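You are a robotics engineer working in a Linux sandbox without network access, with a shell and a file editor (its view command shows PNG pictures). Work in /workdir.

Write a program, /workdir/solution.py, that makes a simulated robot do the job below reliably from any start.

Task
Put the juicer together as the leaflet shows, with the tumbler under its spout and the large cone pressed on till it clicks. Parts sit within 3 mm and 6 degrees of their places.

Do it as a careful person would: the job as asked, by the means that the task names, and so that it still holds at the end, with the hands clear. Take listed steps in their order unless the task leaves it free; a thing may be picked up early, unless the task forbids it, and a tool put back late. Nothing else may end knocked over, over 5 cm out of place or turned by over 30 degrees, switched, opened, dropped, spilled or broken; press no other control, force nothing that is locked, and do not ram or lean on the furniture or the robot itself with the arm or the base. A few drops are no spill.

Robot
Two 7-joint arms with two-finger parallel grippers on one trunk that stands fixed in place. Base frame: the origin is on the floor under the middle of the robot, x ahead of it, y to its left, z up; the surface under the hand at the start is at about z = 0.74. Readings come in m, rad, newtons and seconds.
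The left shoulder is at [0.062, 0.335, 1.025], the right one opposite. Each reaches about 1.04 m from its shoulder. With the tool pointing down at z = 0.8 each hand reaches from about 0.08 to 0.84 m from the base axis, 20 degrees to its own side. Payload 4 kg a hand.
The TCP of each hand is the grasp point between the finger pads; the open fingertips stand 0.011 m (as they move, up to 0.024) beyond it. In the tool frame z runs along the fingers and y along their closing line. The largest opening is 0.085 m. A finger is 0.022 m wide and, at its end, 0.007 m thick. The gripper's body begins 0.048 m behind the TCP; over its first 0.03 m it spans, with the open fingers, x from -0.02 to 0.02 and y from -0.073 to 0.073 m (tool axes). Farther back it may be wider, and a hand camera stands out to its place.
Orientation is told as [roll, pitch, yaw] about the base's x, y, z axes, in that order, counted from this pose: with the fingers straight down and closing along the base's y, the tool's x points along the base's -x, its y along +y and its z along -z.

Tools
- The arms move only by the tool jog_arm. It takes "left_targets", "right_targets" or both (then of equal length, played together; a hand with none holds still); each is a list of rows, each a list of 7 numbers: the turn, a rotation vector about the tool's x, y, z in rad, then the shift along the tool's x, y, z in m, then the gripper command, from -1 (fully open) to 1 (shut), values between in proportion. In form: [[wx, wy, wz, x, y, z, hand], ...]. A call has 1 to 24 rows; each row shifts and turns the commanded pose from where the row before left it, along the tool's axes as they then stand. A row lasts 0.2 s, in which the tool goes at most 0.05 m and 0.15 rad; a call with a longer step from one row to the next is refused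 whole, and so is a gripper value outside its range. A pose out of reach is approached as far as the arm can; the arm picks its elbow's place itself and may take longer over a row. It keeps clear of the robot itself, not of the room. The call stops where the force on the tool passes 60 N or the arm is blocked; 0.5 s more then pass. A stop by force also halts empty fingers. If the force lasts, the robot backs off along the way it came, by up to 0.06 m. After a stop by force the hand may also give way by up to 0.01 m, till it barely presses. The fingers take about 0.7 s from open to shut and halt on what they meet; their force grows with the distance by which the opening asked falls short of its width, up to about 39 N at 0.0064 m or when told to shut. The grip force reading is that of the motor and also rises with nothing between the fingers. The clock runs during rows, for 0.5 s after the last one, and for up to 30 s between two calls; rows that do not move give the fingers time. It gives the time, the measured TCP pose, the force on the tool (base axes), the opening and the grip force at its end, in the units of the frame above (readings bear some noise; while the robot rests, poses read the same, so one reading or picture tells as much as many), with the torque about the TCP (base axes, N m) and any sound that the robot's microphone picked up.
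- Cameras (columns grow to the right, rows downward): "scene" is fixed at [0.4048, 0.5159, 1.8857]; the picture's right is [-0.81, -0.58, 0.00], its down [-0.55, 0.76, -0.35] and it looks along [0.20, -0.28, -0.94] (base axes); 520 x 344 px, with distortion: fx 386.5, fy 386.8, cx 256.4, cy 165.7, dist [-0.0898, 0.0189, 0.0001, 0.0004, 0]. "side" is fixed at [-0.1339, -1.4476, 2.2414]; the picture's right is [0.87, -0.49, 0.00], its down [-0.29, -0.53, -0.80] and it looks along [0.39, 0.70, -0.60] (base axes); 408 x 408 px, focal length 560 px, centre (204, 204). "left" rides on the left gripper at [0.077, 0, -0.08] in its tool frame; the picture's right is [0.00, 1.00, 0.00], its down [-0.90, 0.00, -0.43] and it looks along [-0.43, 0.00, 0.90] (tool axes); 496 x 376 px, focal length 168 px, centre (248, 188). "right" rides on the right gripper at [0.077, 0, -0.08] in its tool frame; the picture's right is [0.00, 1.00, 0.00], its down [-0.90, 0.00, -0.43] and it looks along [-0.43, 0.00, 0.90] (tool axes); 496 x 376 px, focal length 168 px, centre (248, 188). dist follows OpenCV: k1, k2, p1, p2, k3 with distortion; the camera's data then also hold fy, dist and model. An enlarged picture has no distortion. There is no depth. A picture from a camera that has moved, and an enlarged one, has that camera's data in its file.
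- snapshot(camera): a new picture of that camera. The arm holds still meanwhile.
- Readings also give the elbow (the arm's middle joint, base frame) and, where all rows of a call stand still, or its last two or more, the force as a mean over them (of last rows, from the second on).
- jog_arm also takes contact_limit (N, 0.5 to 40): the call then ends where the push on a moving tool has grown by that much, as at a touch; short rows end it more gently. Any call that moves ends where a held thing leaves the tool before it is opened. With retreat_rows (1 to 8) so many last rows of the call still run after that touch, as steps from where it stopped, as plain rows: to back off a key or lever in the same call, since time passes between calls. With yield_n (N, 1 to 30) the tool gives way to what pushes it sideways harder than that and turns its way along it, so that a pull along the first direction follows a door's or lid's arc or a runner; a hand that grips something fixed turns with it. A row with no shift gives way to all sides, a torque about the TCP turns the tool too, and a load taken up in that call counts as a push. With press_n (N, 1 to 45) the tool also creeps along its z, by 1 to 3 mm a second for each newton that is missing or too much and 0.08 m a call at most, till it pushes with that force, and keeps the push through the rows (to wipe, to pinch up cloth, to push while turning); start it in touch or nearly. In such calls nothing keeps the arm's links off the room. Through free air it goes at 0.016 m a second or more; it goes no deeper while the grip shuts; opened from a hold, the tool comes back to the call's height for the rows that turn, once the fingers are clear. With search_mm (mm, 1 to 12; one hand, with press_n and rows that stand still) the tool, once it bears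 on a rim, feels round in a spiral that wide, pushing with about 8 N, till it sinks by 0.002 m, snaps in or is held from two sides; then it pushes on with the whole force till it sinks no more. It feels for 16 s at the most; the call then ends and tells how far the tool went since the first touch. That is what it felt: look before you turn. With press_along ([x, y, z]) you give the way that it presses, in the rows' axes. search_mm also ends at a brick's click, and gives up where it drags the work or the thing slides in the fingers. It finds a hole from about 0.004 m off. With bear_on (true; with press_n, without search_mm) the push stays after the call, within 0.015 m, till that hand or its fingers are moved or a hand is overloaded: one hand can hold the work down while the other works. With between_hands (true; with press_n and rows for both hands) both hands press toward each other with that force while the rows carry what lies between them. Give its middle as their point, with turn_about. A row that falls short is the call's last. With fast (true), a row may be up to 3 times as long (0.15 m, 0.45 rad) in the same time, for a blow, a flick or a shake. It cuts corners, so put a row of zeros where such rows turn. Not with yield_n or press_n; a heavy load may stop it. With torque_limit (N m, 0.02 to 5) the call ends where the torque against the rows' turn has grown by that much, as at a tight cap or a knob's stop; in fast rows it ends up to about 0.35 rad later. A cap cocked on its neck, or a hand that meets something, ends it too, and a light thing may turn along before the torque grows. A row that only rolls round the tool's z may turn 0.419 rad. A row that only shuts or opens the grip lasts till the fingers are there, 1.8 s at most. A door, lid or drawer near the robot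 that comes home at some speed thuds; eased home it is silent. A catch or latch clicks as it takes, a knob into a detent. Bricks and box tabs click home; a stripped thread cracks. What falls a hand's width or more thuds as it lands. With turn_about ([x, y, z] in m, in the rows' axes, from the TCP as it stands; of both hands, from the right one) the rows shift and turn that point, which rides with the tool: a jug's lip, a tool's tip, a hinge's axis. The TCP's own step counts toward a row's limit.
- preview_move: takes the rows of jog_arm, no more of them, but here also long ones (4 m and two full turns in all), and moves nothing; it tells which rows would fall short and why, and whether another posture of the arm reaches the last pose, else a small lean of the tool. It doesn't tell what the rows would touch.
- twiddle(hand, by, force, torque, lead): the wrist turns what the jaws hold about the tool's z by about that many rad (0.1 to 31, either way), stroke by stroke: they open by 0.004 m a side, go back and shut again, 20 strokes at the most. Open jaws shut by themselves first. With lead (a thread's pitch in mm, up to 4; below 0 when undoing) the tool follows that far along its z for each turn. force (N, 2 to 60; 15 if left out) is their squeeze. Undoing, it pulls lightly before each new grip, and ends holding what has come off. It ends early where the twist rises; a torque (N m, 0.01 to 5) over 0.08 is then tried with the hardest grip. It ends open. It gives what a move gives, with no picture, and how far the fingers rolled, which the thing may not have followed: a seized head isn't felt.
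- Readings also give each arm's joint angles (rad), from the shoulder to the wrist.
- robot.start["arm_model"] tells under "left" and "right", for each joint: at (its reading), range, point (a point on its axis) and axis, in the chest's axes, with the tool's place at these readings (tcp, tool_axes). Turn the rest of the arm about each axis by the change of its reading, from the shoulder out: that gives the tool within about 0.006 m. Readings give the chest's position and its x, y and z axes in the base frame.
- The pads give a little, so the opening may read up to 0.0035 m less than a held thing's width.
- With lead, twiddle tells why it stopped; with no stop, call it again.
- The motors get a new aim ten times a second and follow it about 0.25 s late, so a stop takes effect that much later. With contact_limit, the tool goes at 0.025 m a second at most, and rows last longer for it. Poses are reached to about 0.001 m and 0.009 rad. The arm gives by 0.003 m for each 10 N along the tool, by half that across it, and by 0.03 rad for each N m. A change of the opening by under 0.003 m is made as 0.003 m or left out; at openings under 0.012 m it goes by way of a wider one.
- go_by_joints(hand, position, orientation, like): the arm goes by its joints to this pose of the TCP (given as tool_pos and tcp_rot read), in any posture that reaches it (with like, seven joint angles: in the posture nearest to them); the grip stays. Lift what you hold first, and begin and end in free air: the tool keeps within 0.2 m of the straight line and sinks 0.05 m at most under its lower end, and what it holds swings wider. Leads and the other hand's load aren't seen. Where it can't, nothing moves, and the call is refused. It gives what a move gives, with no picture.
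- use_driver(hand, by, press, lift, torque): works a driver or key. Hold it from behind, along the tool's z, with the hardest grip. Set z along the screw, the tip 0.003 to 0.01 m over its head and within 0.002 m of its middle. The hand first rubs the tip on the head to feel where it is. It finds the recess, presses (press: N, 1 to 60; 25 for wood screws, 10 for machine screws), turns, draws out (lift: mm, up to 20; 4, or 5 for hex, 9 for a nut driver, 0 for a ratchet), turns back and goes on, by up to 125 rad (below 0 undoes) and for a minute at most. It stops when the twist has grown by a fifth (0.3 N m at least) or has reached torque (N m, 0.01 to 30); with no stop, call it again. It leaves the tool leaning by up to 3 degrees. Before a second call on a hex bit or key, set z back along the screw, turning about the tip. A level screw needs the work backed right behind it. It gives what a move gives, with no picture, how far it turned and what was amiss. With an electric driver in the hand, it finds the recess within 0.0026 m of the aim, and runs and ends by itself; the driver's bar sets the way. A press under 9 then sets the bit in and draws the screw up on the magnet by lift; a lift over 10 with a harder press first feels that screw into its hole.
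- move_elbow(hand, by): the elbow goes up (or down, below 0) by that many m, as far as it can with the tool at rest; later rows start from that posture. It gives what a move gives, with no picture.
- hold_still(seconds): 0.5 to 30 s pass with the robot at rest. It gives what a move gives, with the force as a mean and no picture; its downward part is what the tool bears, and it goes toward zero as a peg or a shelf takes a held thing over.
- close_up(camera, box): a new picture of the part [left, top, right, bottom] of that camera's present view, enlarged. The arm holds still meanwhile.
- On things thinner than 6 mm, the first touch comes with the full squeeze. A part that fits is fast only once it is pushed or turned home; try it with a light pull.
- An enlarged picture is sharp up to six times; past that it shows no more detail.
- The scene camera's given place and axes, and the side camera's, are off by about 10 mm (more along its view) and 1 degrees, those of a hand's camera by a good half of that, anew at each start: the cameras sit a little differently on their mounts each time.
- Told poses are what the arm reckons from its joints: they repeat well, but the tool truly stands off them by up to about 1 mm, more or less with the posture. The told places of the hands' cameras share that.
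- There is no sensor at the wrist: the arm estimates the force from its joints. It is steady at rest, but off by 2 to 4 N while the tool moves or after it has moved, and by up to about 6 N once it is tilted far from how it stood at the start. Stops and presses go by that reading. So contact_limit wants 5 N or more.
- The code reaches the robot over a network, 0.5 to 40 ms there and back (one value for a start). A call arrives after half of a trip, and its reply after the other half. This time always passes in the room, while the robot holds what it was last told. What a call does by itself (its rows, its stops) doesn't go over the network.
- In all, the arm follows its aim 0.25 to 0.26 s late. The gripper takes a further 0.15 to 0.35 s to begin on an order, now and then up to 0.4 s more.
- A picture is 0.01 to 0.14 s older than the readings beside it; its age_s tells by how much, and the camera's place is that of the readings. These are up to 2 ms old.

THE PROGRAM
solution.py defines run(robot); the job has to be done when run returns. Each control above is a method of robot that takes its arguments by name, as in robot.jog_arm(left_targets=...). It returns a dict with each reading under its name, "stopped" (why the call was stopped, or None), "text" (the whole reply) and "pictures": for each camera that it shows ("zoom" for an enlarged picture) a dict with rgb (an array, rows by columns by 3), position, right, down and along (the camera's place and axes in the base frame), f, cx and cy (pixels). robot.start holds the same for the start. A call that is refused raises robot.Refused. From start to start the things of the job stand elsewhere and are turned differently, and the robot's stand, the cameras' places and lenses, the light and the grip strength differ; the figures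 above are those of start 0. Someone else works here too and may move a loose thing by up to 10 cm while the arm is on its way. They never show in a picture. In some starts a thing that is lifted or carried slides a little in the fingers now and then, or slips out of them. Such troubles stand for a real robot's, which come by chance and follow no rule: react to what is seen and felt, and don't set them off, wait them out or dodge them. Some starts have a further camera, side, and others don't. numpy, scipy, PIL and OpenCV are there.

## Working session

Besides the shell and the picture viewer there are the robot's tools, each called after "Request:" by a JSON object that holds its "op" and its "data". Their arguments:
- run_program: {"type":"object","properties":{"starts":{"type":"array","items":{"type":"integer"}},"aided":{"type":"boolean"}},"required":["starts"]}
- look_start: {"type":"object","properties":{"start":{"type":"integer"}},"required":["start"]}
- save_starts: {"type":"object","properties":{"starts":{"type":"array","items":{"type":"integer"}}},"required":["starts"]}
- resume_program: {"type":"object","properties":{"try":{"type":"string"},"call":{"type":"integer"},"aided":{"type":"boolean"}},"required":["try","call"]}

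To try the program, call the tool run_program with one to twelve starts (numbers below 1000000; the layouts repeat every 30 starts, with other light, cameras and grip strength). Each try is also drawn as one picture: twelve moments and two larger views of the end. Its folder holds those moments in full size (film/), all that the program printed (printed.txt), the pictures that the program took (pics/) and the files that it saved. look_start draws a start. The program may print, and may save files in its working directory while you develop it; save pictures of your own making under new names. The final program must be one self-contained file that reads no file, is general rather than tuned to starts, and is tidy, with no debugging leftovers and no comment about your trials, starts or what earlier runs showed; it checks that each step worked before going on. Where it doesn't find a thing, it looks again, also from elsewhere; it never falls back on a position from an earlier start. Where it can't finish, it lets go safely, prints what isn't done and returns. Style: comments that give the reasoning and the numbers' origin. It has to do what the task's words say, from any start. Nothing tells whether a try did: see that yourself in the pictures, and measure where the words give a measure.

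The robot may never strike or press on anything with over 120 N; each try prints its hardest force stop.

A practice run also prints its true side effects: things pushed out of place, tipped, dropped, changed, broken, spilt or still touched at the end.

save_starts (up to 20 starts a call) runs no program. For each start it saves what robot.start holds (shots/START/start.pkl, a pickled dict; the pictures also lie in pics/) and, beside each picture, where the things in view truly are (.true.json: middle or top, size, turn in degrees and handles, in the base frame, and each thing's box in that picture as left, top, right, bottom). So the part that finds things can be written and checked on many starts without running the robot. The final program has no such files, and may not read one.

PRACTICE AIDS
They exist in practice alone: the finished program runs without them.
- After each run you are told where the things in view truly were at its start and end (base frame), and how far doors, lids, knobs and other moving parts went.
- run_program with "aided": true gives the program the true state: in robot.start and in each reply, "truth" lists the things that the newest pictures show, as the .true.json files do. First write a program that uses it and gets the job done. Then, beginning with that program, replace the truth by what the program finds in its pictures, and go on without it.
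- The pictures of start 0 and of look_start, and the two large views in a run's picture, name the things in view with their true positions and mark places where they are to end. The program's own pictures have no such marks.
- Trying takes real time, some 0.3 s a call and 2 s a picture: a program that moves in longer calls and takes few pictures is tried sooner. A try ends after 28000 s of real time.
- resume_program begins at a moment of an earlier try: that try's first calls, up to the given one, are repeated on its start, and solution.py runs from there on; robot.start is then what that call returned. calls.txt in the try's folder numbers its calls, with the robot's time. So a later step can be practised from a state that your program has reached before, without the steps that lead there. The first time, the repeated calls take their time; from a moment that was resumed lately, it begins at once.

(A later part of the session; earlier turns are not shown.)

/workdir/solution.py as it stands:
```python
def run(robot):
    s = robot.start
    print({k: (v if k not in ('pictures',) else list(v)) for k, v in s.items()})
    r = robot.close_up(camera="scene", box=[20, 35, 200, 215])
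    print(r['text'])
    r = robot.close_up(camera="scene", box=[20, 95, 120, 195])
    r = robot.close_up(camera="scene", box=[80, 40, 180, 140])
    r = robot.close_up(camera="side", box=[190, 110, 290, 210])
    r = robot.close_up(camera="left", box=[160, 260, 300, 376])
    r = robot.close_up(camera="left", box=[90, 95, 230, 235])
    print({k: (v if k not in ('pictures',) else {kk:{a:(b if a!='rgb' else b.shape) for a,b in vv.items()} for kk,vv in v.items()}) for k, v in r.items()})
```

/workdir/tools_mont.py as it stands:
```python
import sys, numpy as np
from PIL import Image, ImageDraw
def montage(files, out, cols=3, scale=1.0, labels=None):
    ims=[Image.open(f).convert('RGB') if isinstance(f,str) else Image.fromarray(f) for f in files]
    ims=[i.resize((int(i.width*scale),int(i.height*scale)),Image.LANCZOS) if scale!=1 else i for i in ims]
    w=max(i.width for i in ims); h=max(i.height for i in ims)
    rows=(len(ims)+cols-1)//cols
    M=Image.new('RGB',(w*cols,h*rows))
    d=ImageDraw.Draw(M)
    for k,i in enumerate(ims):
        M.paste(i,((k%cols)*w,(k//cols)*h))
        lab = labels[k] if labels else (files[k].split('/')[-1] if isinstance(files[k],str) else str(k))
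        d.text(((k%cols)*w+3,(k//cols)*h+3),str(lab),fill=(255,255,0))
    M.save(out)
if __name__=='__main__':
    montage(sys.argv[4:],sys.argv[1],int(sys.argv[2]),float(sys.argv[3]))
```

View /workdir/v/a.png

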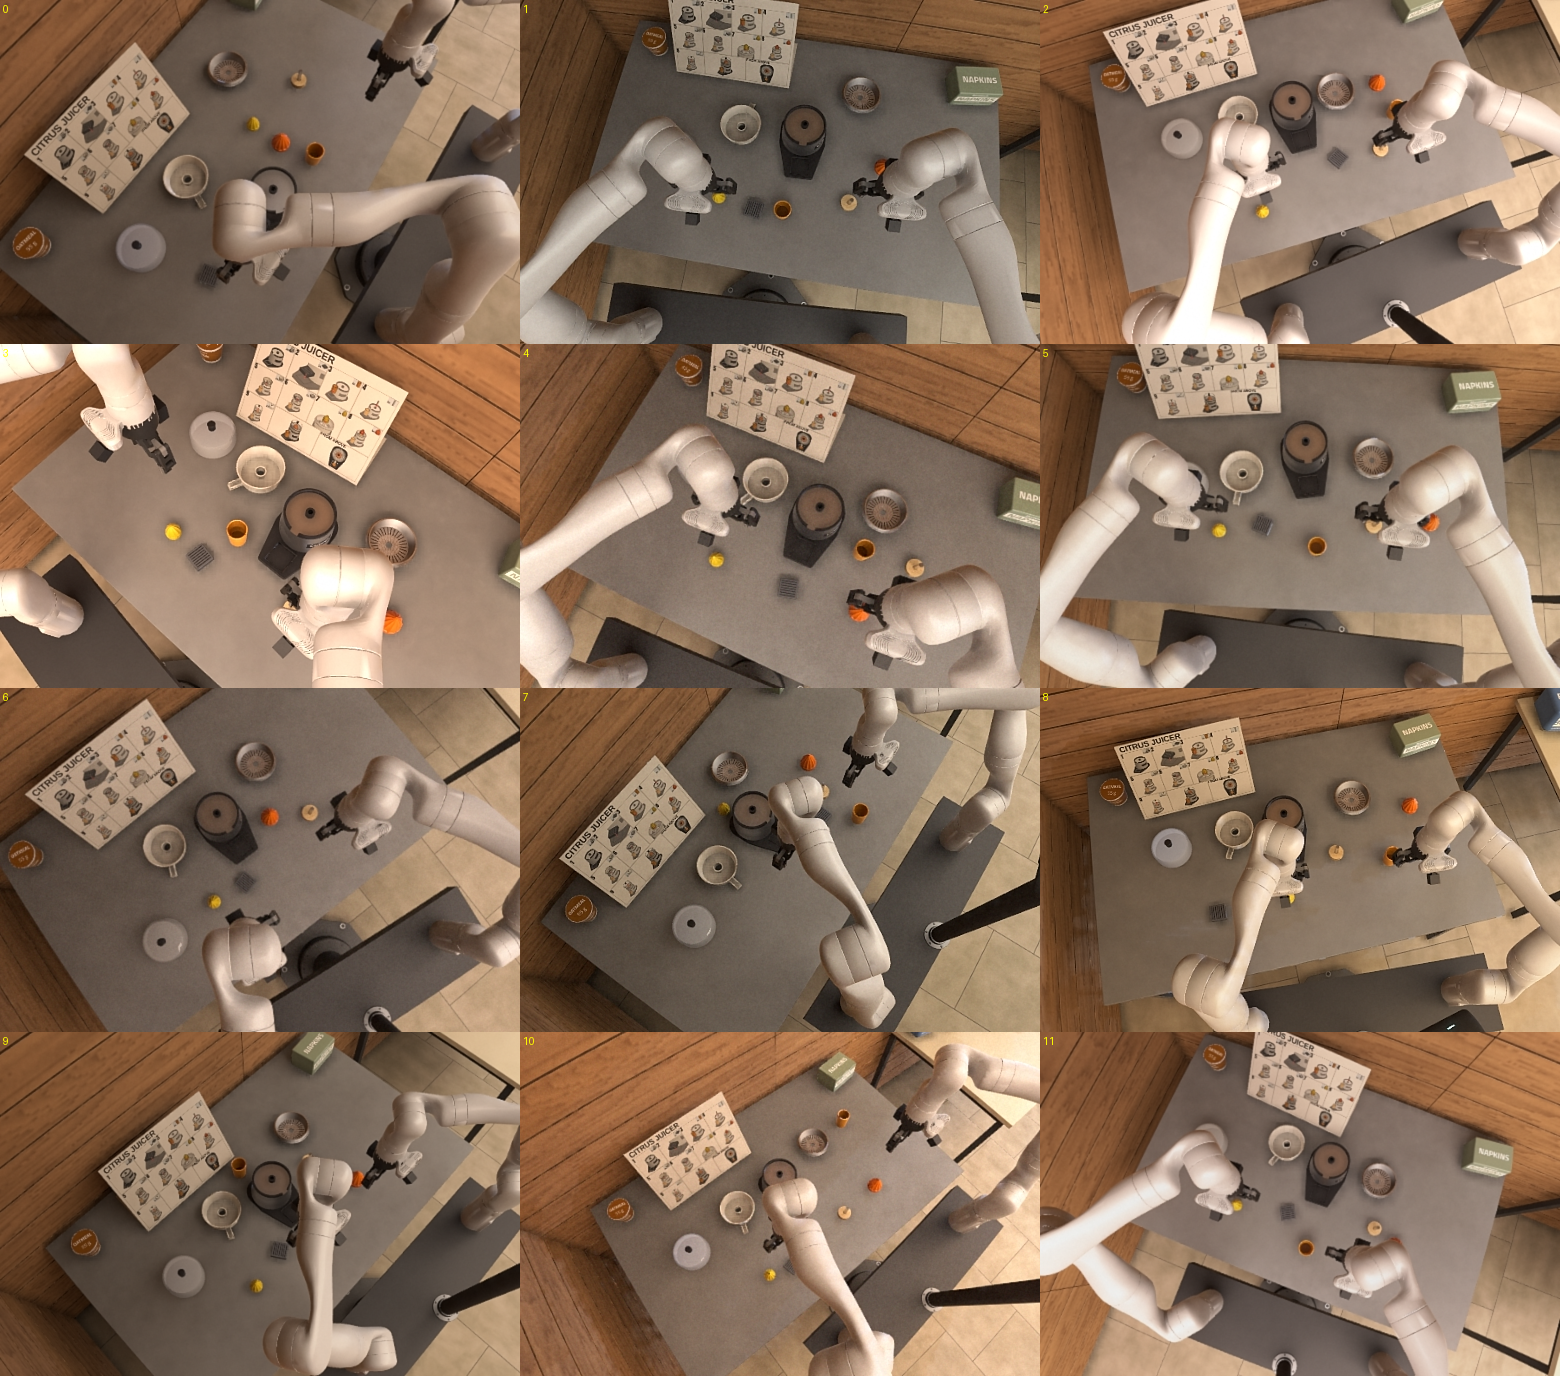

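View /workdir/v/b.png

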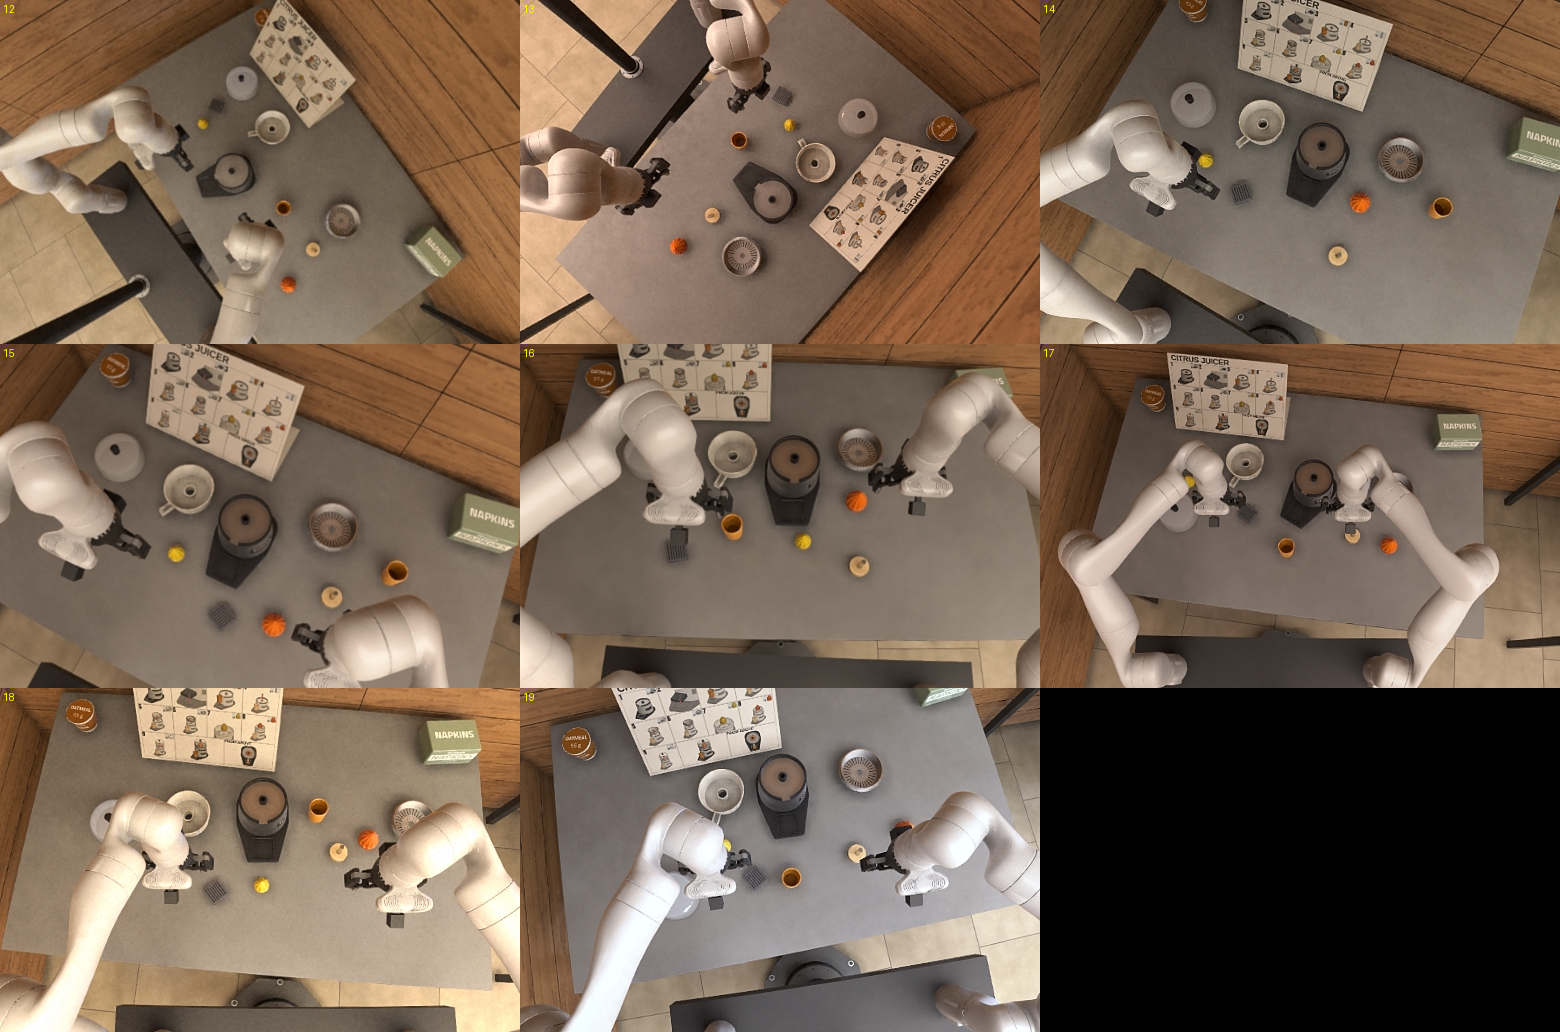

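```bash
cd /workdir; python - <<'EOF'
import json,glob,os,pickle, numpy as np
A={}
for i in range(20):
    T={}
    for f in glob.glob(f'shots/{i}/pics/*.true.json'):
        for t in json.load(open(f))['things']: T[t['name']]=t
    s=pickle.load(open(f'shots/{i}/start.pkl','rb'))
    print(i, s['left_tool_pos'], s['left_tcp_rot'], s['right_tool_pos'], s['right_tcp_rot'], s['chest position'], {k:(v['rgb'].shape[:2],v['f']) for k,v in s['pictures'].items()})
    for n,t in T.items(): A.setdefault(n,[]).append((i,*t['centre'],t['yaw'],*t['size']))
for n,v in A.items():
    v=np.array(v); print(n,len(v),'x',v[:,1].min(),v[:,1].max(),'y',v[:,2].min(),v[:,2].max(),'z',v[:,3].min(),v[:,3].max(), 'size',v[:,5:].min(0),v[:,5:].max(0))
    print('   ',[(a[1],a[2],int(a[4])) for a in v.tolist()])
print(s['arm_model'])
print({k:v for k,v in s['pictures']['left'].items() if k!='rgb'})
print({k:v for k,v in s['pictures']['scene'].items() if k!='rgb'})
EOF
```

```text
0 [0.4811, 0.4354, 1.0693] [0.0, 0.0, 0.0] [0.4506, -0.0916, 1.0691] [0.0, 0.0, 0.0] [-0.0003, 0.0001, 1.025] {'scene': ((344, 520), 386.5), 'right': ((376, 496), 168.5), 'left': ((376, 496), 168.5), 'side': ((408, 408), 560.5)}
1 [0.4405, 0.1315, 1.0588] [0.0, 0.0, 0.001] [0.4677, -0.2768, 1.0679] [0.0, 0.0, 0.0] [0.0, 0.0001, 1.0247] {'scene': ((344, 520), 347.4), 'right': ((376, 496), 168.5), 'left': ((376, 496), 168.5), 'side': ((408, 408), 372.8)}
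2 [0.4836, 0.2478, 1.0279] [-0.002, 0.0, 0.003] [0.4424, -0.1247, 1.0378] [-0.002, 0.0, 0.002] [-0.0, -0.0, 1.0247] {'scene': ((344, 520), 346.4), 'right': ((376, 496), 168.5), 'left': ((376, 496), 168.5), 'side': ((408, 408), 370.2)}
3 [0.4379, 0.3229, 1.1173] [0.0, -0.002, 0.002] [0.4459, -0.1109, 1.0493] [0.0, 0.0, 0.002] [0.0, 0.0001, 1.0247] {'scene': ((344, 520), 431.8), 'right': ((376, 496), 168.5), 'left': ((376, 496), 168.5), 'side': ((408, 408), 506.6)}
4 [0.513, 0.1795, 1.0247] [0.0, 0.0, 0.0] [0.4205, -0.1857, 1.1097] [0.0, 0.0, 0.0] [0.0001, -0.0, 1.0247] {'scene': ((344, 520), 378.5), 'right': ((376, 496), 168.5), 'left': ((376, 496), 168.5), 'side': ((408, 408), 514.2)}
5 [0.4385, 0.3206, 1.0514] [0.0, -0.002, -0.002] [0.4482, -0.104, 1.1113] [0.0, -0.004, -0.002] [-0.0, 0.0001, 1.0248] {'scene': ((344, 520), 372.0), 'right': ((376, 496), 168.5), 'left': ((376, 496), 168.5), 'side': ((408, 408), 431.8)}
6 [0.4221, 0.1821, 1.1028] [0.0, 0.0, 0.0] [0.5238, -0.1444, 1.0236] [0.0, 0.0, 0.0] [0.0, -0.0, 1.0249] {'scene': ((344, 520), 356.2), 'right': ((376, 496), 168.5), 'left': ((376, 496), 168.5), 'side': ((408, 408), 364.5)}
7 [0.4414, 0.1291, 1.0946] [0.0, 0.002, -0.002] [0.4239, -0.1799, 1.0693] [0.0, -0.002, -0.004] [0.0001, 0.0, 1.0248] {'scene': ((344, 520), 437.7), 'right': ((376, 496), 168.5), 'left': ((376, 496), 168.5), 'side': ((408, 408), 403.4)}
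8 [0.421, 0.1855, 1.0743] [0.0, 0.0, 0.0] [0.4206, -0.1856, 1.0865] [0.0, 0.0, 0.0] [0.0, -0.0, 1.0249] {'scene': ((344, 520), 437.7), 'right': ((376, 496), 168.5), 'left': ((376, 496), 168.5), 'side': ((408, 408), 323.9)}
9 [0.3899, 0.2442, 1.1256] [0.0, 0.0, 0.0] [0.3733, -0.0482, 1.0456] [0.0, 0.0, 0.0] [-0.0001, 0.0, 1.0249] {'scene': ((344, 520), 437.7), 'right': ((376, 496), 168.5), 'left': ((376, 496), 168.5), 'side': ((408, 408), 410.0)}
10 [0.4525, 0.3011, 1.0364] [0.0, -0.002, 0.0] [0.4293, -0.1642, 1.0923] [0.0, 0.0, 0.0] [-0.0, 0.0001, 1.025] {'scene': ((344, 520), 295.4), 'right': ((376, 496), 168.5), 'left': ((376, 496), 168.5), 'side': ((408, 408), 379.5)}
11 [0.4423, 0.3165, 1.0528] [0.002, 0.0, 0.0] [0.3735, -0.0456, 1.0247] [0.0, 0.0, 0.0] [0.0001, -0.0, 1.0249] {'scene': ((344, 520), 301.2), 'right': ((376, 496), 168.5), 'left': ((376, 496), 168.5), 'side': ((408, 408), 468.4)}
12 [0.4128, 0.2025, 1.1073] [0.0, 0.0, 0.0] [0.4441, -0.119, 1.0393] [0.0, -0.002, 0.0] [-0.0, -0.0, 1.0247] {'scene': ((344, 520), 298.3), 'right': ((376, 496), 168.5), 'left': ((376, 496), 168.5), 'side': ((408, 408), 362.1)}
13 [0.4423, 0.1253, 1.0539] [0.0, 0.0, 0.0] [0.4078, -0.2136, 1.1144] [0.002, -0.002, -0.002] [0.0001, -0.0001, 1.0247] {'scene': ((344, 520), 319.2), 'right': ((376, 496), 168.5), 'left': ((376, 496), 168.5), 'side': ((408, 408), 393.1)}
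14 [0.4332, 0.3298, 1.0943] [0.0, -0.005, 0.004] [0.4676, -0.5743, 1.0694] [0.0, 0.0, 0.0] [-0.0, 0.0, 1.0248] {'scene': ((344, 520), 433.4), 'right': ((376, 496), 168.5), 'left': ((376, 496), 168.5), 'side': ((408, 408), 434.4)}
15 [0.4597, 0.2895, 1.1118] [0.0, 0.0, 0.0] [0.4406, -0.1332, 1.1045] [0.002, -0.002, 0.0] [0.0, 0.0001, 1.0247] {'scene': ((344, 520), 433.8), 'right': ((376, 496), 168.5), 'left': ((376, 496), 168.5), 'side': ((408, 408), 435.8)}
16 [0.4113, 0.2077, 1.0888] [0.0, -0.002, 0.002] [0.5042, -0.203, 1.0239] [0.0, 0.0, -0.002] [-0.0002, 0.0, 1.0249] {'scene': ((344, 520), 413.4), 'right': ((376, 496), 168.5), 'left': ((376, 496), 168.5), 'side': ((408, 408), 470.2)}
17 [0.5221, 0.1518, 1.0238] [0.0, 0.0, 0.0] [0.5024, -0.2072, 1.0401] [-0.002, -0.002, -0.002] [-0.0001, 0.0, 1.0249] {'scene': ((344, 520), 437.7), 'right': ((376, 496), 168.5), 'left': ((376, 496), 168.5), 'side': ((408, 408), 418.1)}
18 [0.4835, 0.2494, 1.0256] [0.0, -0.002, 0.0] [0.4314, -0.1585, 1.106] [0.0, 0.0, 0.0] [0.0001, -0.0002, 1.0248] {'scene': ((344, 520), 421.7), 'right': ((376, 496), 168.5), 'left': ((376, 496), 168.5), 'side': ((408, 408), 416.6)}
19 [0.4902, 0.2346, 1.0284] [0.002, -0.002, 0.0] [0.4402, -0.1328, 1.047] [0.0, 0.002, -0.002] [-0.0001, -0.0001, 1.0249] {'scene': ((344, 520), 378.1), 'right': ((376, 496), 168.5), 'left': ((376, 496), 168.5), 'side': ((408, 408), 451.7)}
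juicer base 20 x 0.469 0.718 y -0.105 0.249 z 0.8 0.8 size [0.156 0.228 0.12 ] [0.156 0.228 0.12 ]
    [(0.512, 0.249, -129), (0.677, -0.091, -91), (0.671, 0.075, -95), (0.637, 0.072, -84), (0.622, -0.004, -93), (0.681, 0.086, -76), (0.718, 0.098, -84), (0.635, 0.012, -89), (0.683, 0.139, -88), (0.609, 0.11, -92), (0.64, 0.121, -94), (0.648, 0.09, -89), (0.469, 0.124, -109), (0.623, -0.068, -94), (0.672, 0.149, -86), (0.642, 0.135, -92), (0.616, 0.01, -88), (0.654, -0.105, -122), (0.682, 0.067, -89), (0.707, 0.053, -90)]
drip block 20 x 0.395 0.623 y -0.141 0.512 z 0.748 0.748 size [0.054 0.054 0.016] [0.054 0.054 0.016]
    [(0.554, 0.512, 106), (0.446, 0.046, -11), (0.49, -0.015, 29), (0.412, 0.211, -5), (0.429, 0.0, -79), (0.463, 0.199, -14), (0.536, 0.134, -159), (0.488, -0.141, 83), (0.433, 0.408, 3), (0.47, 0.245, -57), (0.395, 0.303, -81), (0.466, 0.177, 118), (0.623, 0.391, 121), (0.463, 0.247, -83), (0.497, 0.303, 48), (0.45, 0.097, 152), (0.413, 0.311, -166), (0.587, 0.108, -33), (0.479, 0.2, -142), (0.486, 0.171, 32)]
amber tumbler 20 x 0.365 0.784 y -0.303 0.183 z 0.774 0.774 size [0.054 0.054 0.068] [0.054 0.054 0.068]
    [(0.511, 0.037, 72), (0.447, -0.048, -117), (0.574, -0.263, -75), (0.522, 0.183, -80), (0.602, -0.164, -102), (0.411, 0.023, 50), (0.567, -0.281, -25), (0.377, -0.208, -152), (0.536, -0.212, 105), (0.784, 0.133, 26), (0.719, -0.303, -108), (0.365, 0.07, -140), (0.57, -0.111, -89), (0.449, 0.02, -10), (0.725, -0.22, 167), (0.722, -0.265, -81), (0.478, 0.164, 94), (0.456, -0.033, -121), (0.717, -0.094, -116), (0.467, 0.069, -31)]
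drive shaft 20 x 0.396 0.703 y -0.325 0.006 z 0.777 0.777 size [0.012 0.014 0.066] [0.012 0.014 0.066]
    [(0.703, -0.175, -106), (0.497, -0.259, -96), (0.468, -0.165, -101), (0.491, -0.056, -85), (0.612, -0.325, -94), (0.506, -0.15, -66), (0.625, -0.165, -75), (0.537, -0.219, -102), (0.587, -0.027, -88), (0.63, -0.077, -85), (0.409, 0.006, -132), (0.521, -0.15, -110), (0.563, -0.305, -84), (0.526, -0.245, -109), (0.473, -0.028, -84), (0.607, -0.14, -84), (0.396, -0.174, -113), (0.51, -0.262, -122), (0.599, -0.155, -120), (0.515, -0.135, -47)]
juice bowl 20 x 0.603 0.771 y 0.116 0.358 z 0.764 0.764 size [0.136 0.168 0.048] [0.136 0.168 0.048]
    [(0.771, 0.332, -113), (0.738, 0.116, 73), (0.735, 0.264, -118), (0.686, 0.285, -109), (0.692, 0.183, -120), (0.603, 0.287, -95), (0.752, 0.301, -107), (0.657, 0.223, -98), (0.701, 0.325, -111), (0.694, 0.297, -114), (0.688, 0.324, -111), (0.7, 0.278, -111), (0.726, 0.172, -118), (0.689, 0.124, -113), (0.696, 0.358, -112), (0.708, 0.33, -119), (0.682, 0.189, -113), (0.766, 0.131, -121), (0.691, 0.294, -111), (0.739, 0.24, -112)]
pulp strainer 20 x 0.677 0.922 y -0.42 -0.063 z 0.76 0.76 size [0.138 0.138 0.04 ] [0.138 0.138 0.04 ]
    [(0.922, -0.063, 162), (0.881, -0.283, -82), (0.717, -0.096, -93), (0.802, -0.114, -113), (0.744, -0.191, -12), (0.724, -0.13, -100), (0.864, -0.1, -59), (0.863, -0.103, -83), (0.786, -0.123, 57), (0.773, -0.132, -82), (0.723, -0.124, 29), (0.7, -0.108, -98), (0.721, -0.292, 145), (0.696, -0.294, 49), (0.807, -0.063, 180), (0.783, -0.076, 5), (0.737, -0.183, 103), (0.677, -0.42, -41), (0.691, -0.382, -85), (0.765, -0.193, -66)]
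small cone 20 x 0.407 0.79 y -0.024 0.45 z 0.764 0.764 size [0.042 0.042 0.048] [0.042 0.042 0.048]
    [(0.734, 0.052, -164), (0.475, 0.165, 135), (0.412, 0.292, -115), (0.407, 0.315, 86), (0.434, 0.227, -104), (0.429, 0.333, -4), (0.535, 0.253, -129), (0.79, 0.035, -79), (0.452, 0.164, -18), (0.442, 0.388, 31), (0.427, 0.393, 131), (0.428, 0.371, -82), (0.533, 0.365, -89), (0.552, 0.177, -6), (0.533, 0.45, 32), (0.551, 0.278, -123), (0.459, -0.024, 179), (0.71, 0.332, -77), (0.501, 0.069, 151), (0.595, 0.251, -86)]
dust cover 20 x 0.468 0.766 y 0.326 0.573 z 0.78 0.78 size [0.136 0.136 0.08 ] [0.136 0.136 0.08 ]
    [(0.761, 0.569, 136), (0.611, 0.326, 20), (0.747, 0.469, -35), (0.683, 0.463, -92), (0.687, 0.392, 24), (0.563, 0.459, -74), (0.509, 0.445, -168), (0.616, 0.426, -128), (0.686, 0.549, 173), (0.631, 0.538, -178), (0.687, 0.56, -93), (0.623, 0.561, -73), (0.766, 0.398, -81), (0.73, 0.343, -70), (0.664, 0.573, 117), (0.733, 0.553, 71), (0.686, 0.424, -158), (0.587, 0.355, 177), (0.681, 0.508, -167), (0.468, 0.406, -69)]
large cone 20 x 0.407 0.73 y -0.405 0.053 z 0.771 0.771 size [0.058 0.055 0.062] [0.058 0.055 0.062]
    [(0.623, 0.053, 48), (0.63, -0.37, -132), (0.7, -0.254, 33), (0.645, -0.248, 86), (0.44, -0.209, -162), (0.538, -0.331, 22), (0.681, -0.045, 12), (0.643, -0.292, -40), (0.73, -0.334, 122), (0.459, -0.145, -73), (0.407, -0.18, 158), (0.486, -0.242, -174), (0.407, -0.349, -154), (0.497, -0.405, 33), (0.64, -0.014, 146), (0.485, -0.03, 119), (0.583, -0.171, 159), (0.477, -0.389, -120), (0.64, -0.246, 76), (0.563, -0.291, 71)]
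shaft stand 19 x 0.396 0.703 y -0.325 0.006 z 0.749 0.749 size [0.052 0.052 0.018] [0.052 0.052 0.018]
    [(0.703, -0.175, -106), (0.497, -0.259, -96), (0.468, -0.165, -101), (0.491, -0.056, -85), (0.612, -0.325, -94), (0.506, -0.15, -66), (0.625, -0.165, -75), (0.537, -0.219, -102), (0.587, -0.027, -88), (0.63, -0.077, -85), (0.409, 0.006, -132), (0.521, -0.15, -110), (0.563, -0.305, -84), (0.526, -0.245, -109), (0.607, -0.14, -84), (0.396, -0.174, -113), (0.51, -0.262, -122), (0.599, -0.155, -120), (0.515, -0.135, -47)]
{'left': {'at': [-0.41399, 0.51225, -1.0088, 1.48754, 0.4379, 1.38125, 2.5234], 'range': [[-3.05433, 3.05433], [-2.19911, 2.19911], [-3.05433, 3.05433], [0.03491, 2.53073], [-3.05433, 3.05433], [-2.04204, 2.04204], [-3.05433, 3.05433]], 'point': [[0.06, 0.33, -0.1284], [0.0578, 0.3349, 0.0], [0.1497, 0.3822, 0.1834], [0.2411, 0.4187, 0.3694], [0.405, 0.2951, 0.3329], [0.4897, 0.2346, 0.313], [0.4899, 0.2347, 0.1455]], 'axis': [[0.0, 0.0, -1.0], [-0.4023, 0.9155, 0.0], [0.4487, 0.1972, 0.8716], [0.4608, 0.7846, -0.4148], [0.8003, -0.5694, -0.1878], [0.58, 0.8146, 0.0019], [0.0016, 0.0012, -1.0]], 'slides': [False, False, False, False, False, False, False], 'tcp': [0.4901, 0.2348, 0.0035], 'tool_axes': [[-1.0, 0.0004, -0.0016], [0.0004, 1.0, 0.0012], [0.0016, 0.0012, -1.0]]}, 'right': {'at': [-0.01641, 0.38013, -0.71698, 1.48318, 0.2508, 1.3741, 2.42513], 'range': [[-3.05433, 3.05433], [-2.19911, 2.19911], [-3.05433, 3.05433], [0.03491, 2.53073], [-3.05433, 3.05433], [-2.04204, 2.04204], [-3.05433, 3.05433]], 'point': [[0.06, -0.33, -0.1284], [0.0599, -0.3354, 0.0], [0.1379, -0.343, 0.1954], [0.2121, -0.3394, 0.3923], [0.3626, -0.2006, 0.3527], [0.4409, -0.1324, 0.3318], [0.4405, -0.1324, 0.1643]], 'axis': [[0.0, 0.0, 1.0], [0.0164, 0.9999, 0.0], [-0.371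, 0.0061, -0.9286], [-0.5978, 0.7637, 0.2438], [-0.7404, -0.6426, 0.1973], [-0.6554, 0.7553, 0.0005], [0.0018, 0.0009, 1.0]], 'slides': [False, False, False, False, False, False, False], 'tcp': [0.4402, -0.1326, 0.0223], 'tool_axes': [[-1.0, 0.0018, 0.0018], [0.0018, 1.0, -0.0009], [-0.0018, -0.0009, -1.0]]}}
{'position': array([0.4126, 0.2346, 1.1088]), 'right': array([2.0e-04, 1.0e+00, 1.5e-03]), 'down': array([ 9.022e-01, -7.000e-04,  4.314e-01]), 'along': array([ 0.4314,  0.0012, -0.9022]), 'f': 168.5, 'cx': 248.0, 'cy': 188.0, 'age_s': 0.032}
{'position': array([0.3502, 0.1208, 1.863 ]), 'right': array([-0.1505, -0.9886,  0.    ]), 'down': array([-0.9699,  0.1477, -0.1935]), 'along': array([ 0.1913, -0.0291, -0.9811]), 'f': 378.1, 'cx': 256.4, 'cy': 165.7, 'fy': 378.4, 'dist': array([-0.0898,  0.0189,  0.0001,  0.0004,  0.    ]), 'model': 'radial', 'age_s': 0.034}
```

```bash
cd /workdir; mkdir -p dev; cat > dev/x_lib.py <<'EOF'
import numpy as np, cv2, pickle
from scipy.spatial.transform import Rotation as Rot
R0 = np.diag([-1.,1.,-1.])
def ori(r=0,p=0,y=0): return Rot.from_euler('xyz',[r,p,y]).as_matrix()@R0
class Arm:
    def __init__(s, robot, name):
        s.r=robot; s.n=name; s.g=-1.; s.take(robot.start)
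    def take(s, rep):
        s.rep=rep
        s.p=np.array(rep[s.n+'_tool_pos']); s.R=ori(*rep[s.n+'_tcp_rot'])
        s.f=np.array(rep[s.n+'_wrist_force']); s.gap=rep[s.n+'_finger_gap']
    def rows(s,p,R,g,step=0.045,astep=0.14):
        p=np.array(p,float)
        rv=Rot.from_matrix(s.R.T@R).as_rotvec()
        n=max(1,int(np.ceil(max(np.linalg.norm(p-s.p)/step,np.linalg.norm(rv)/astep))))
        out=[]; Rc=s.R
        for i in range(n):
            out.append([*(rv/n),*(Rc.T@(p-s.p)/n),g]); Rc=Rc@Rot.from_rotvec(rv/n).as_matrix()
        return [[float(v) for v in r] for r in out]
    def go(s,p=None,R=None,g=None,step=0.045,**kw):
        p=s.p if p is None else p; R=s.R if R is None else R
        if g is not None: s.g=g
        rows=s.rows(p,R,s.g,step)
        for i in range(0,len(rows),24):
            rep=s.r.jog_arm(**{s.n+'_targets':rows[i:i+24]},**kw); s.take(rep)
            if rep['stopped']: print('STOP',rep['stopped']); break
        print(s.n,'go',np.round(p,4),'err',np.round((s.p-p)*1000,1),np.round(Rot.from_matrix(s.R@R.T).as_rotvec(),3),'f',s.f,'gap',s.gap)
        return rep
    def grip(s,g):
        s.g=g
        rep=s.r.jog_arm(**{s.n+'_targets':[[0,0,0,0,0,0,g]]}); s.take(rep)
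        print('grip',g,s.gap,rep[s.n+'_gripper_force'])
        return rep
CAM_P=np.array([0.077,0,-0.08]); CAM_A=np.array([-0.43,0,0.903])
def proj(pic,P):
    d=np.array(P)-pic['position']
    return np.array([pic['cx']+pic['f']*(d@pic['right'])/(d@pic['along']),pic['cy']+pic['f']*(d@pic['down'])/(d@pic['along'])])
def look_pose(target,dist,yaw,tilt):
    # camera axis tilted by tilt from straight down, toward heading yaw
    R=ori(0,-(tilt-np.arctan2(.43,.903)),yaw)
    c=np.array(target)-dist*(R@CAM_A)
    return c-R@CAM_P,R
def zoom(robot,cam,pic,P,k):
    u,v=proj(pic,P); w,h=496/k/2,376/k/2
    u=np.clip(u,w,496-w); v=np.clip(v,h,376-h)
    return robot.close_up(camera=cam,box=[int(u-w),int(v-h),int(u+w),int(v+h)])
EOF
cat > dev/x1.py <<'EOF'
def run(robot):
    L=Arm(robot,'left'); Rr=Arm(robot,'right')
    T={t['name']:t for t in robot.start['truth']}
    p,R=look_pose([1.0,0.36,0.86],0.33,-0.5,1.0)
    print(p)
    rep=L.go(p,R)
    print(rep['text']); print(rep.keys(), rep['pictures'].keys() if 'pictures' in rep else None)
    r=robot.snapshot(camera='left')
    print(r['text'], r.keys())
    for y in (40,110,180):
        for x in (100,200,300):
            robot.close_up(camera='left',box=[x,y,x+116,y+88])
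EOF
cat dev/x_lib.py dev/x1.py > solution.py
python - <<'EOF'
import pickle,numpy as np
s=pickle.load(open('shots/0/start.pkl','rb'))
c=s['pictures']['scene']
for u,v,z in [(103,213,.745),(190,115,.745)]:
    d=c['along']+(u-c['cx'])/c['f']*c['right']+(v-c['cy'])/c['f']*c['down']
    print(c['position']+d*(z-c['position'][2])/d[2])
EOF
```

```text
[0.93888921 0.5650064  0.745     ]
[0.93591757 0.15478229 0.745     ]
```

```bash
cd /workdir; sed -i 's/look_pose(\[1.0,0.36,0.86\],0.33,-0.5,1.0)/look_pose([1.02,0.36,0.86],0.27,0.0,0.95)/' dev/x1.py; cat dev/x_lib.py dev/x1.py > solution.py
```

```text
(no output)
```

Request:
{"op": "run_program", "data": {"starts": [0], "aided": true}}

```text
start 0: the program ran to its end; ended at 3 s after 11 calls; force stops 0; side effects: none; picture: runs/003_start0/film.png
truly, at the start (base frame, m): juicer base middle [0.512, 0.249, 0.8], turned -129.0 degrees; drip block middle [0.554, 0.512, 0.748], turned 106.0 degrees; amber tumbler middle [0.511, 0.037, 0.774], turned 72.0 degrees; drive shaft middle [0.703, -0.175, 0.777], turned -106.0 degrees; juice bowl middle [0.771, 0.332, 0.764], turned -113.0 degrees; pulp strainer middle [0.922, -0.063, 0.76], turned 162.0 degrees; small cone middle [0.734, 0.052, 0.764], turned -164.0 degrees; dust cover middle [0.761, 0.569, 0.78], turned 136.0 degrees; large cone middle [0.623, 0.053, 0.771], turned 48.0 degrees; shaft stand middle [0.703, -0.175, 0.749], turned -106.0 degrees
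truly, at the end (base frame, m): juicer base middle [0.512, 0.249, 0.8], turned -129.0 degrees; drip block middle [0.554, 0.512, 0.748], turned 106.0 degrees; amber tumbler middle [0.511, 0.037, 0.774], turned 72.0 degrees; drive shaft middle [0.703, -0.175, 0.777], turned -106.0 degrees; juice bowl middle [0.771, 0.332, 0.764], turned -113.0 degrees; pulp strainer middle [0.922, -0.063, 0.76], turned 162.0 degrees; small cone middle [0.734, 0.052, 0.764], turned -164.0 degrees; dust cover middle [0.761, 0.569, 0.78], turned 136.0 degrees; large cone middle [0.623, 0.053, 0.771], turned 48.0 degrees; leaflet middle [1.025, 0.35, 0.873], turned -90.0 degrees; shaft stand middle [0.703, -0.175, 0.749], turned -106.0 degrees
[0.90645592 0.36       0.98437954]
left go [0.9065 0.36   0.9844] err [0.4 0.4 0.2] [ 0.003 -0.    -0.003] f [-1.6  1.3 -0.9] gap 0.0852
t: 3.1
left_tool_pos: [0.9069, 0.3604, 0.9846]
left_tcp_rot: [0.003, -0.506, -0.004]
left_wrist_force: [-1.6, 1.3, -0.9]
left_moment: [-0.24, -0.27, -0.24]
left_finger_gap: 0.0852
left_gripper_force: 0.1
left_joint angles: [-0.005, 1.21, 0.822, 0.099, -0.836, 1.36, -3.06]
left_elbow: [0.4548, 0.3399, 1.169]
right_tool_pos: [0.4507, -0.0916, 1.0693]
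right_tcp_rot: [0.0, 0.0, 0.0]
right_wrist_force: [0.2, -0.5, 0.9]
right_moment: [0.1, 0.07, 0.07]
right_finger_gap: 0.0852
right_gripper_force: 0.0
right_joint angles: [0.307, 0.38, -0.363, 1.337, 0.133, 1.449, 2.478]
right_elbow: [0.2088, -0.2891, 1.4159]
left joints allow a turn about the tool's z of: [6.109, 0.0]
chest position: [-0.0003, 0.0001, 1.025]
chest axes: [[1.0, 0.0, 0.0], [0.0, 1.0, 0.0], [0.0, 0.0, 1.0]]
dict_keys(['stopped', 'text', 't', 'left_tool_pos', 'left_tcp_rot', 'left_wrist_force', 'left_moment', 'left_finger_gap', 'left_gripper_force', 'left_joint angles', 'left_elbow', 'right_tool_pos', 'right_tcp_rot', 'right_wrist_force', 'right_moment', 'right_finger_gap', 'right_gripper_force', 'right_joint angles', 'right_elbow', "left joints allow a turn about the tool's z of", 'chest position', 'chest axes', 'truth', 'pictures']) dict_keys([])
taken dict_keys(['stopped', 'text', 'taken', 'truth', 'pictures'])
```

```bash
cd /workdir; ls runs/003_start0/pics; python tools_mont.py v/a.png 3 1.0 $(ls runs/003_start0/pics/*zoom.png) runs/003_start0/pics/001_left.png
```

```text
000_left.json
000_left.png
000_right.json
000_right.png
000_scene.json
000_scene.png
000_side.json
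000_side.png
002_left.json
002_left.png
003_zoom.json
003_zoom.png
004_zoom.json
004_zoom.png
005_zoom.json
005_zoom.png
006_zoom.json
006_zoom.png
007_zoom.json
007_zoom.png
008_zoom.json
008_zoom.png
009_zoom.json
009_zoom.png
010_zoom.json
010_zoom.png
011_zoom.json
011_zoom.pngTraceback (most recent call last):
  File "/workdir/tools_mont.py", line 16, in <module>
    montage(sys.argv[4:],sys.argv[1],int(sys.argv[2]),float(sys.argv[3]))
    ~~~~~~~^^^^^^^^^^^^^^^^^^^^^^^^^^^^^^^^^^^^^^^^^^^^^^^^^^^^^^^^^^^^^^
  File "/workdir/tools_mont.py", line 4, in montage
    ims=[Image.open(f).convert('RGB') if isinstance(f,str) else Image.fromarray(f) for f in files]
         ~~~~~~~~~~^^^
    fp = builtins.open(filename, "rb")
FileNotFoundError: [Errno 2] No such file or directory: 'runs/003_start0/pics/001_left.png'
```

View /workdir/v/a.png

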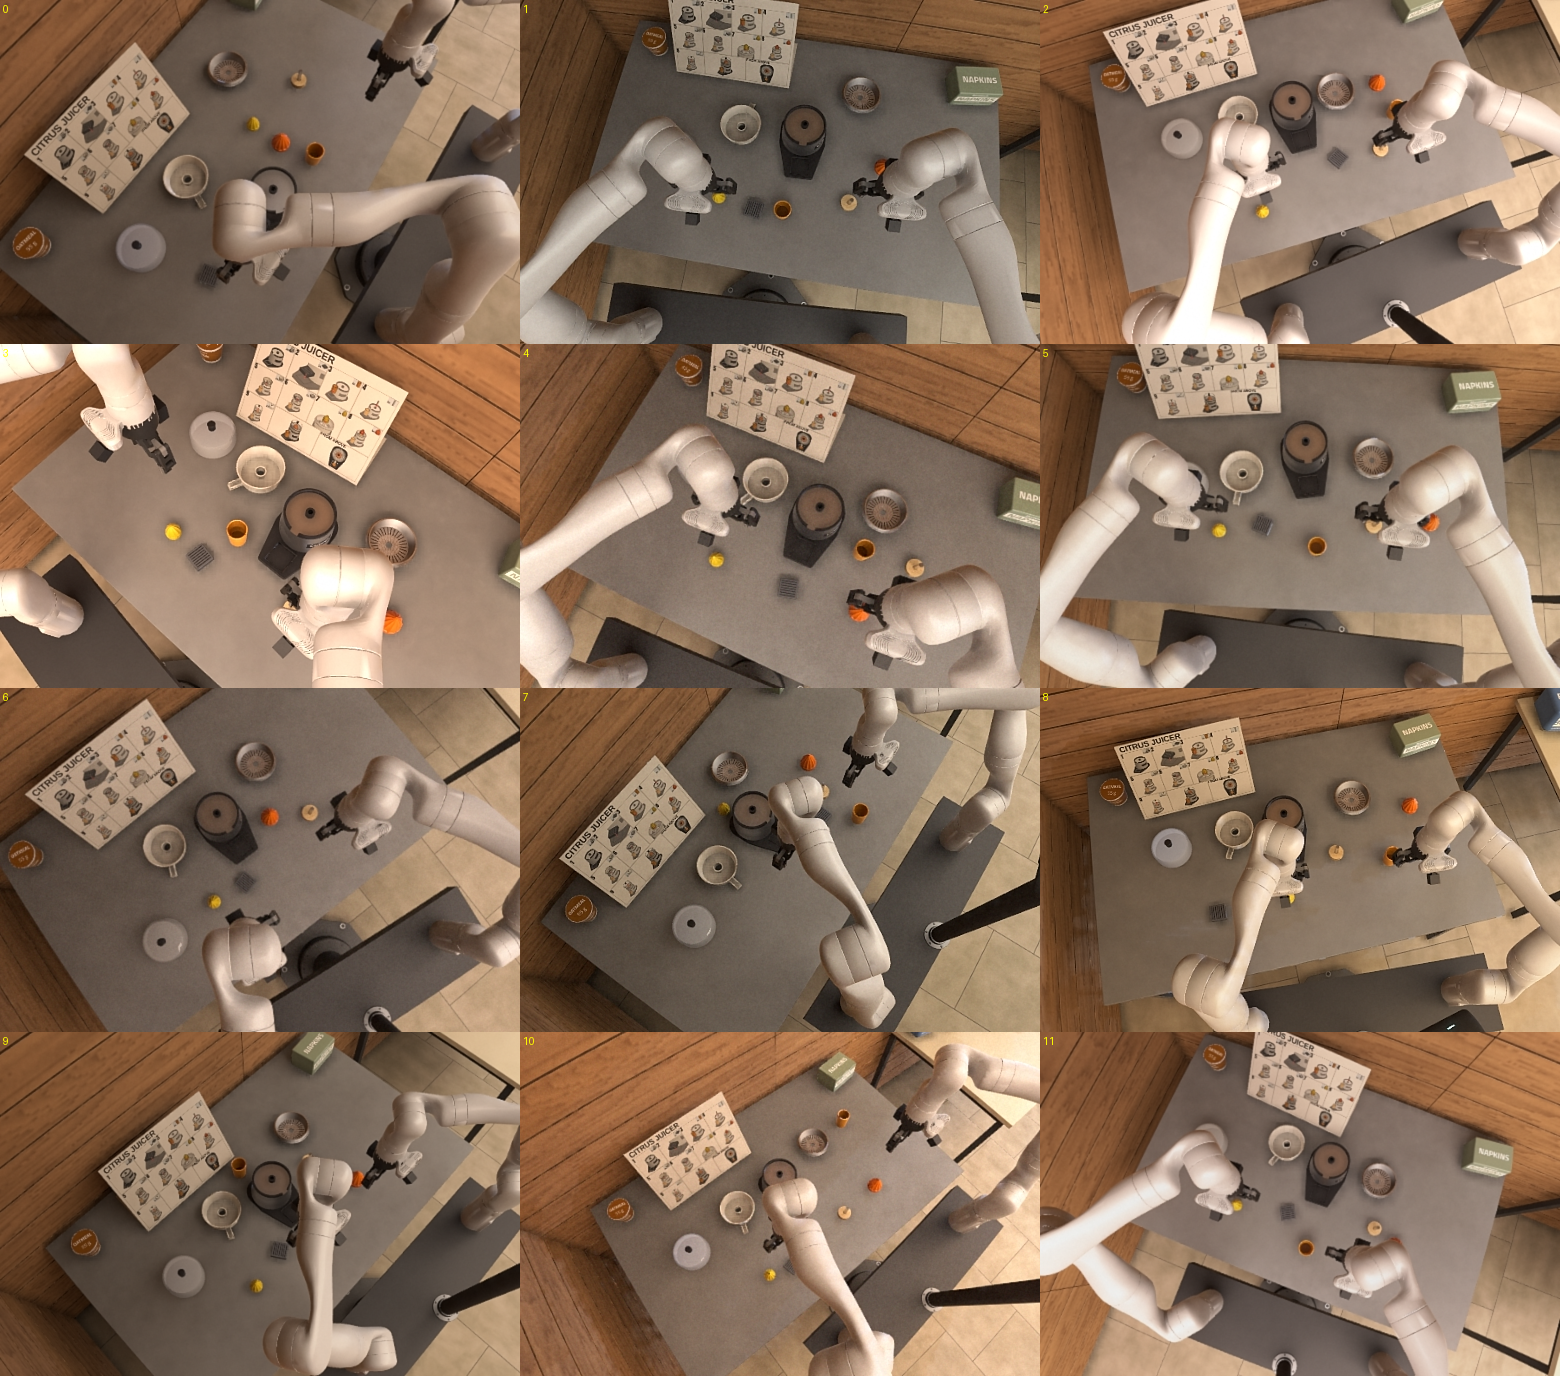

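```bash
cd /workdir; python - <<'EOF'
from tools_mont import montage
import glob, numpy as np
from PIL import Image
fs=sorted(glob.glob('runs/003_start0/pics/*zoom.png'))[::-1]+['runs/003_start0/pics/002_left.png']
montage([np.array(Image.open(f).convert('RGB'))[::-1,::-1].copy() for f in fs],'v/a.png',3)
EOF
```

```text
(no output)
```

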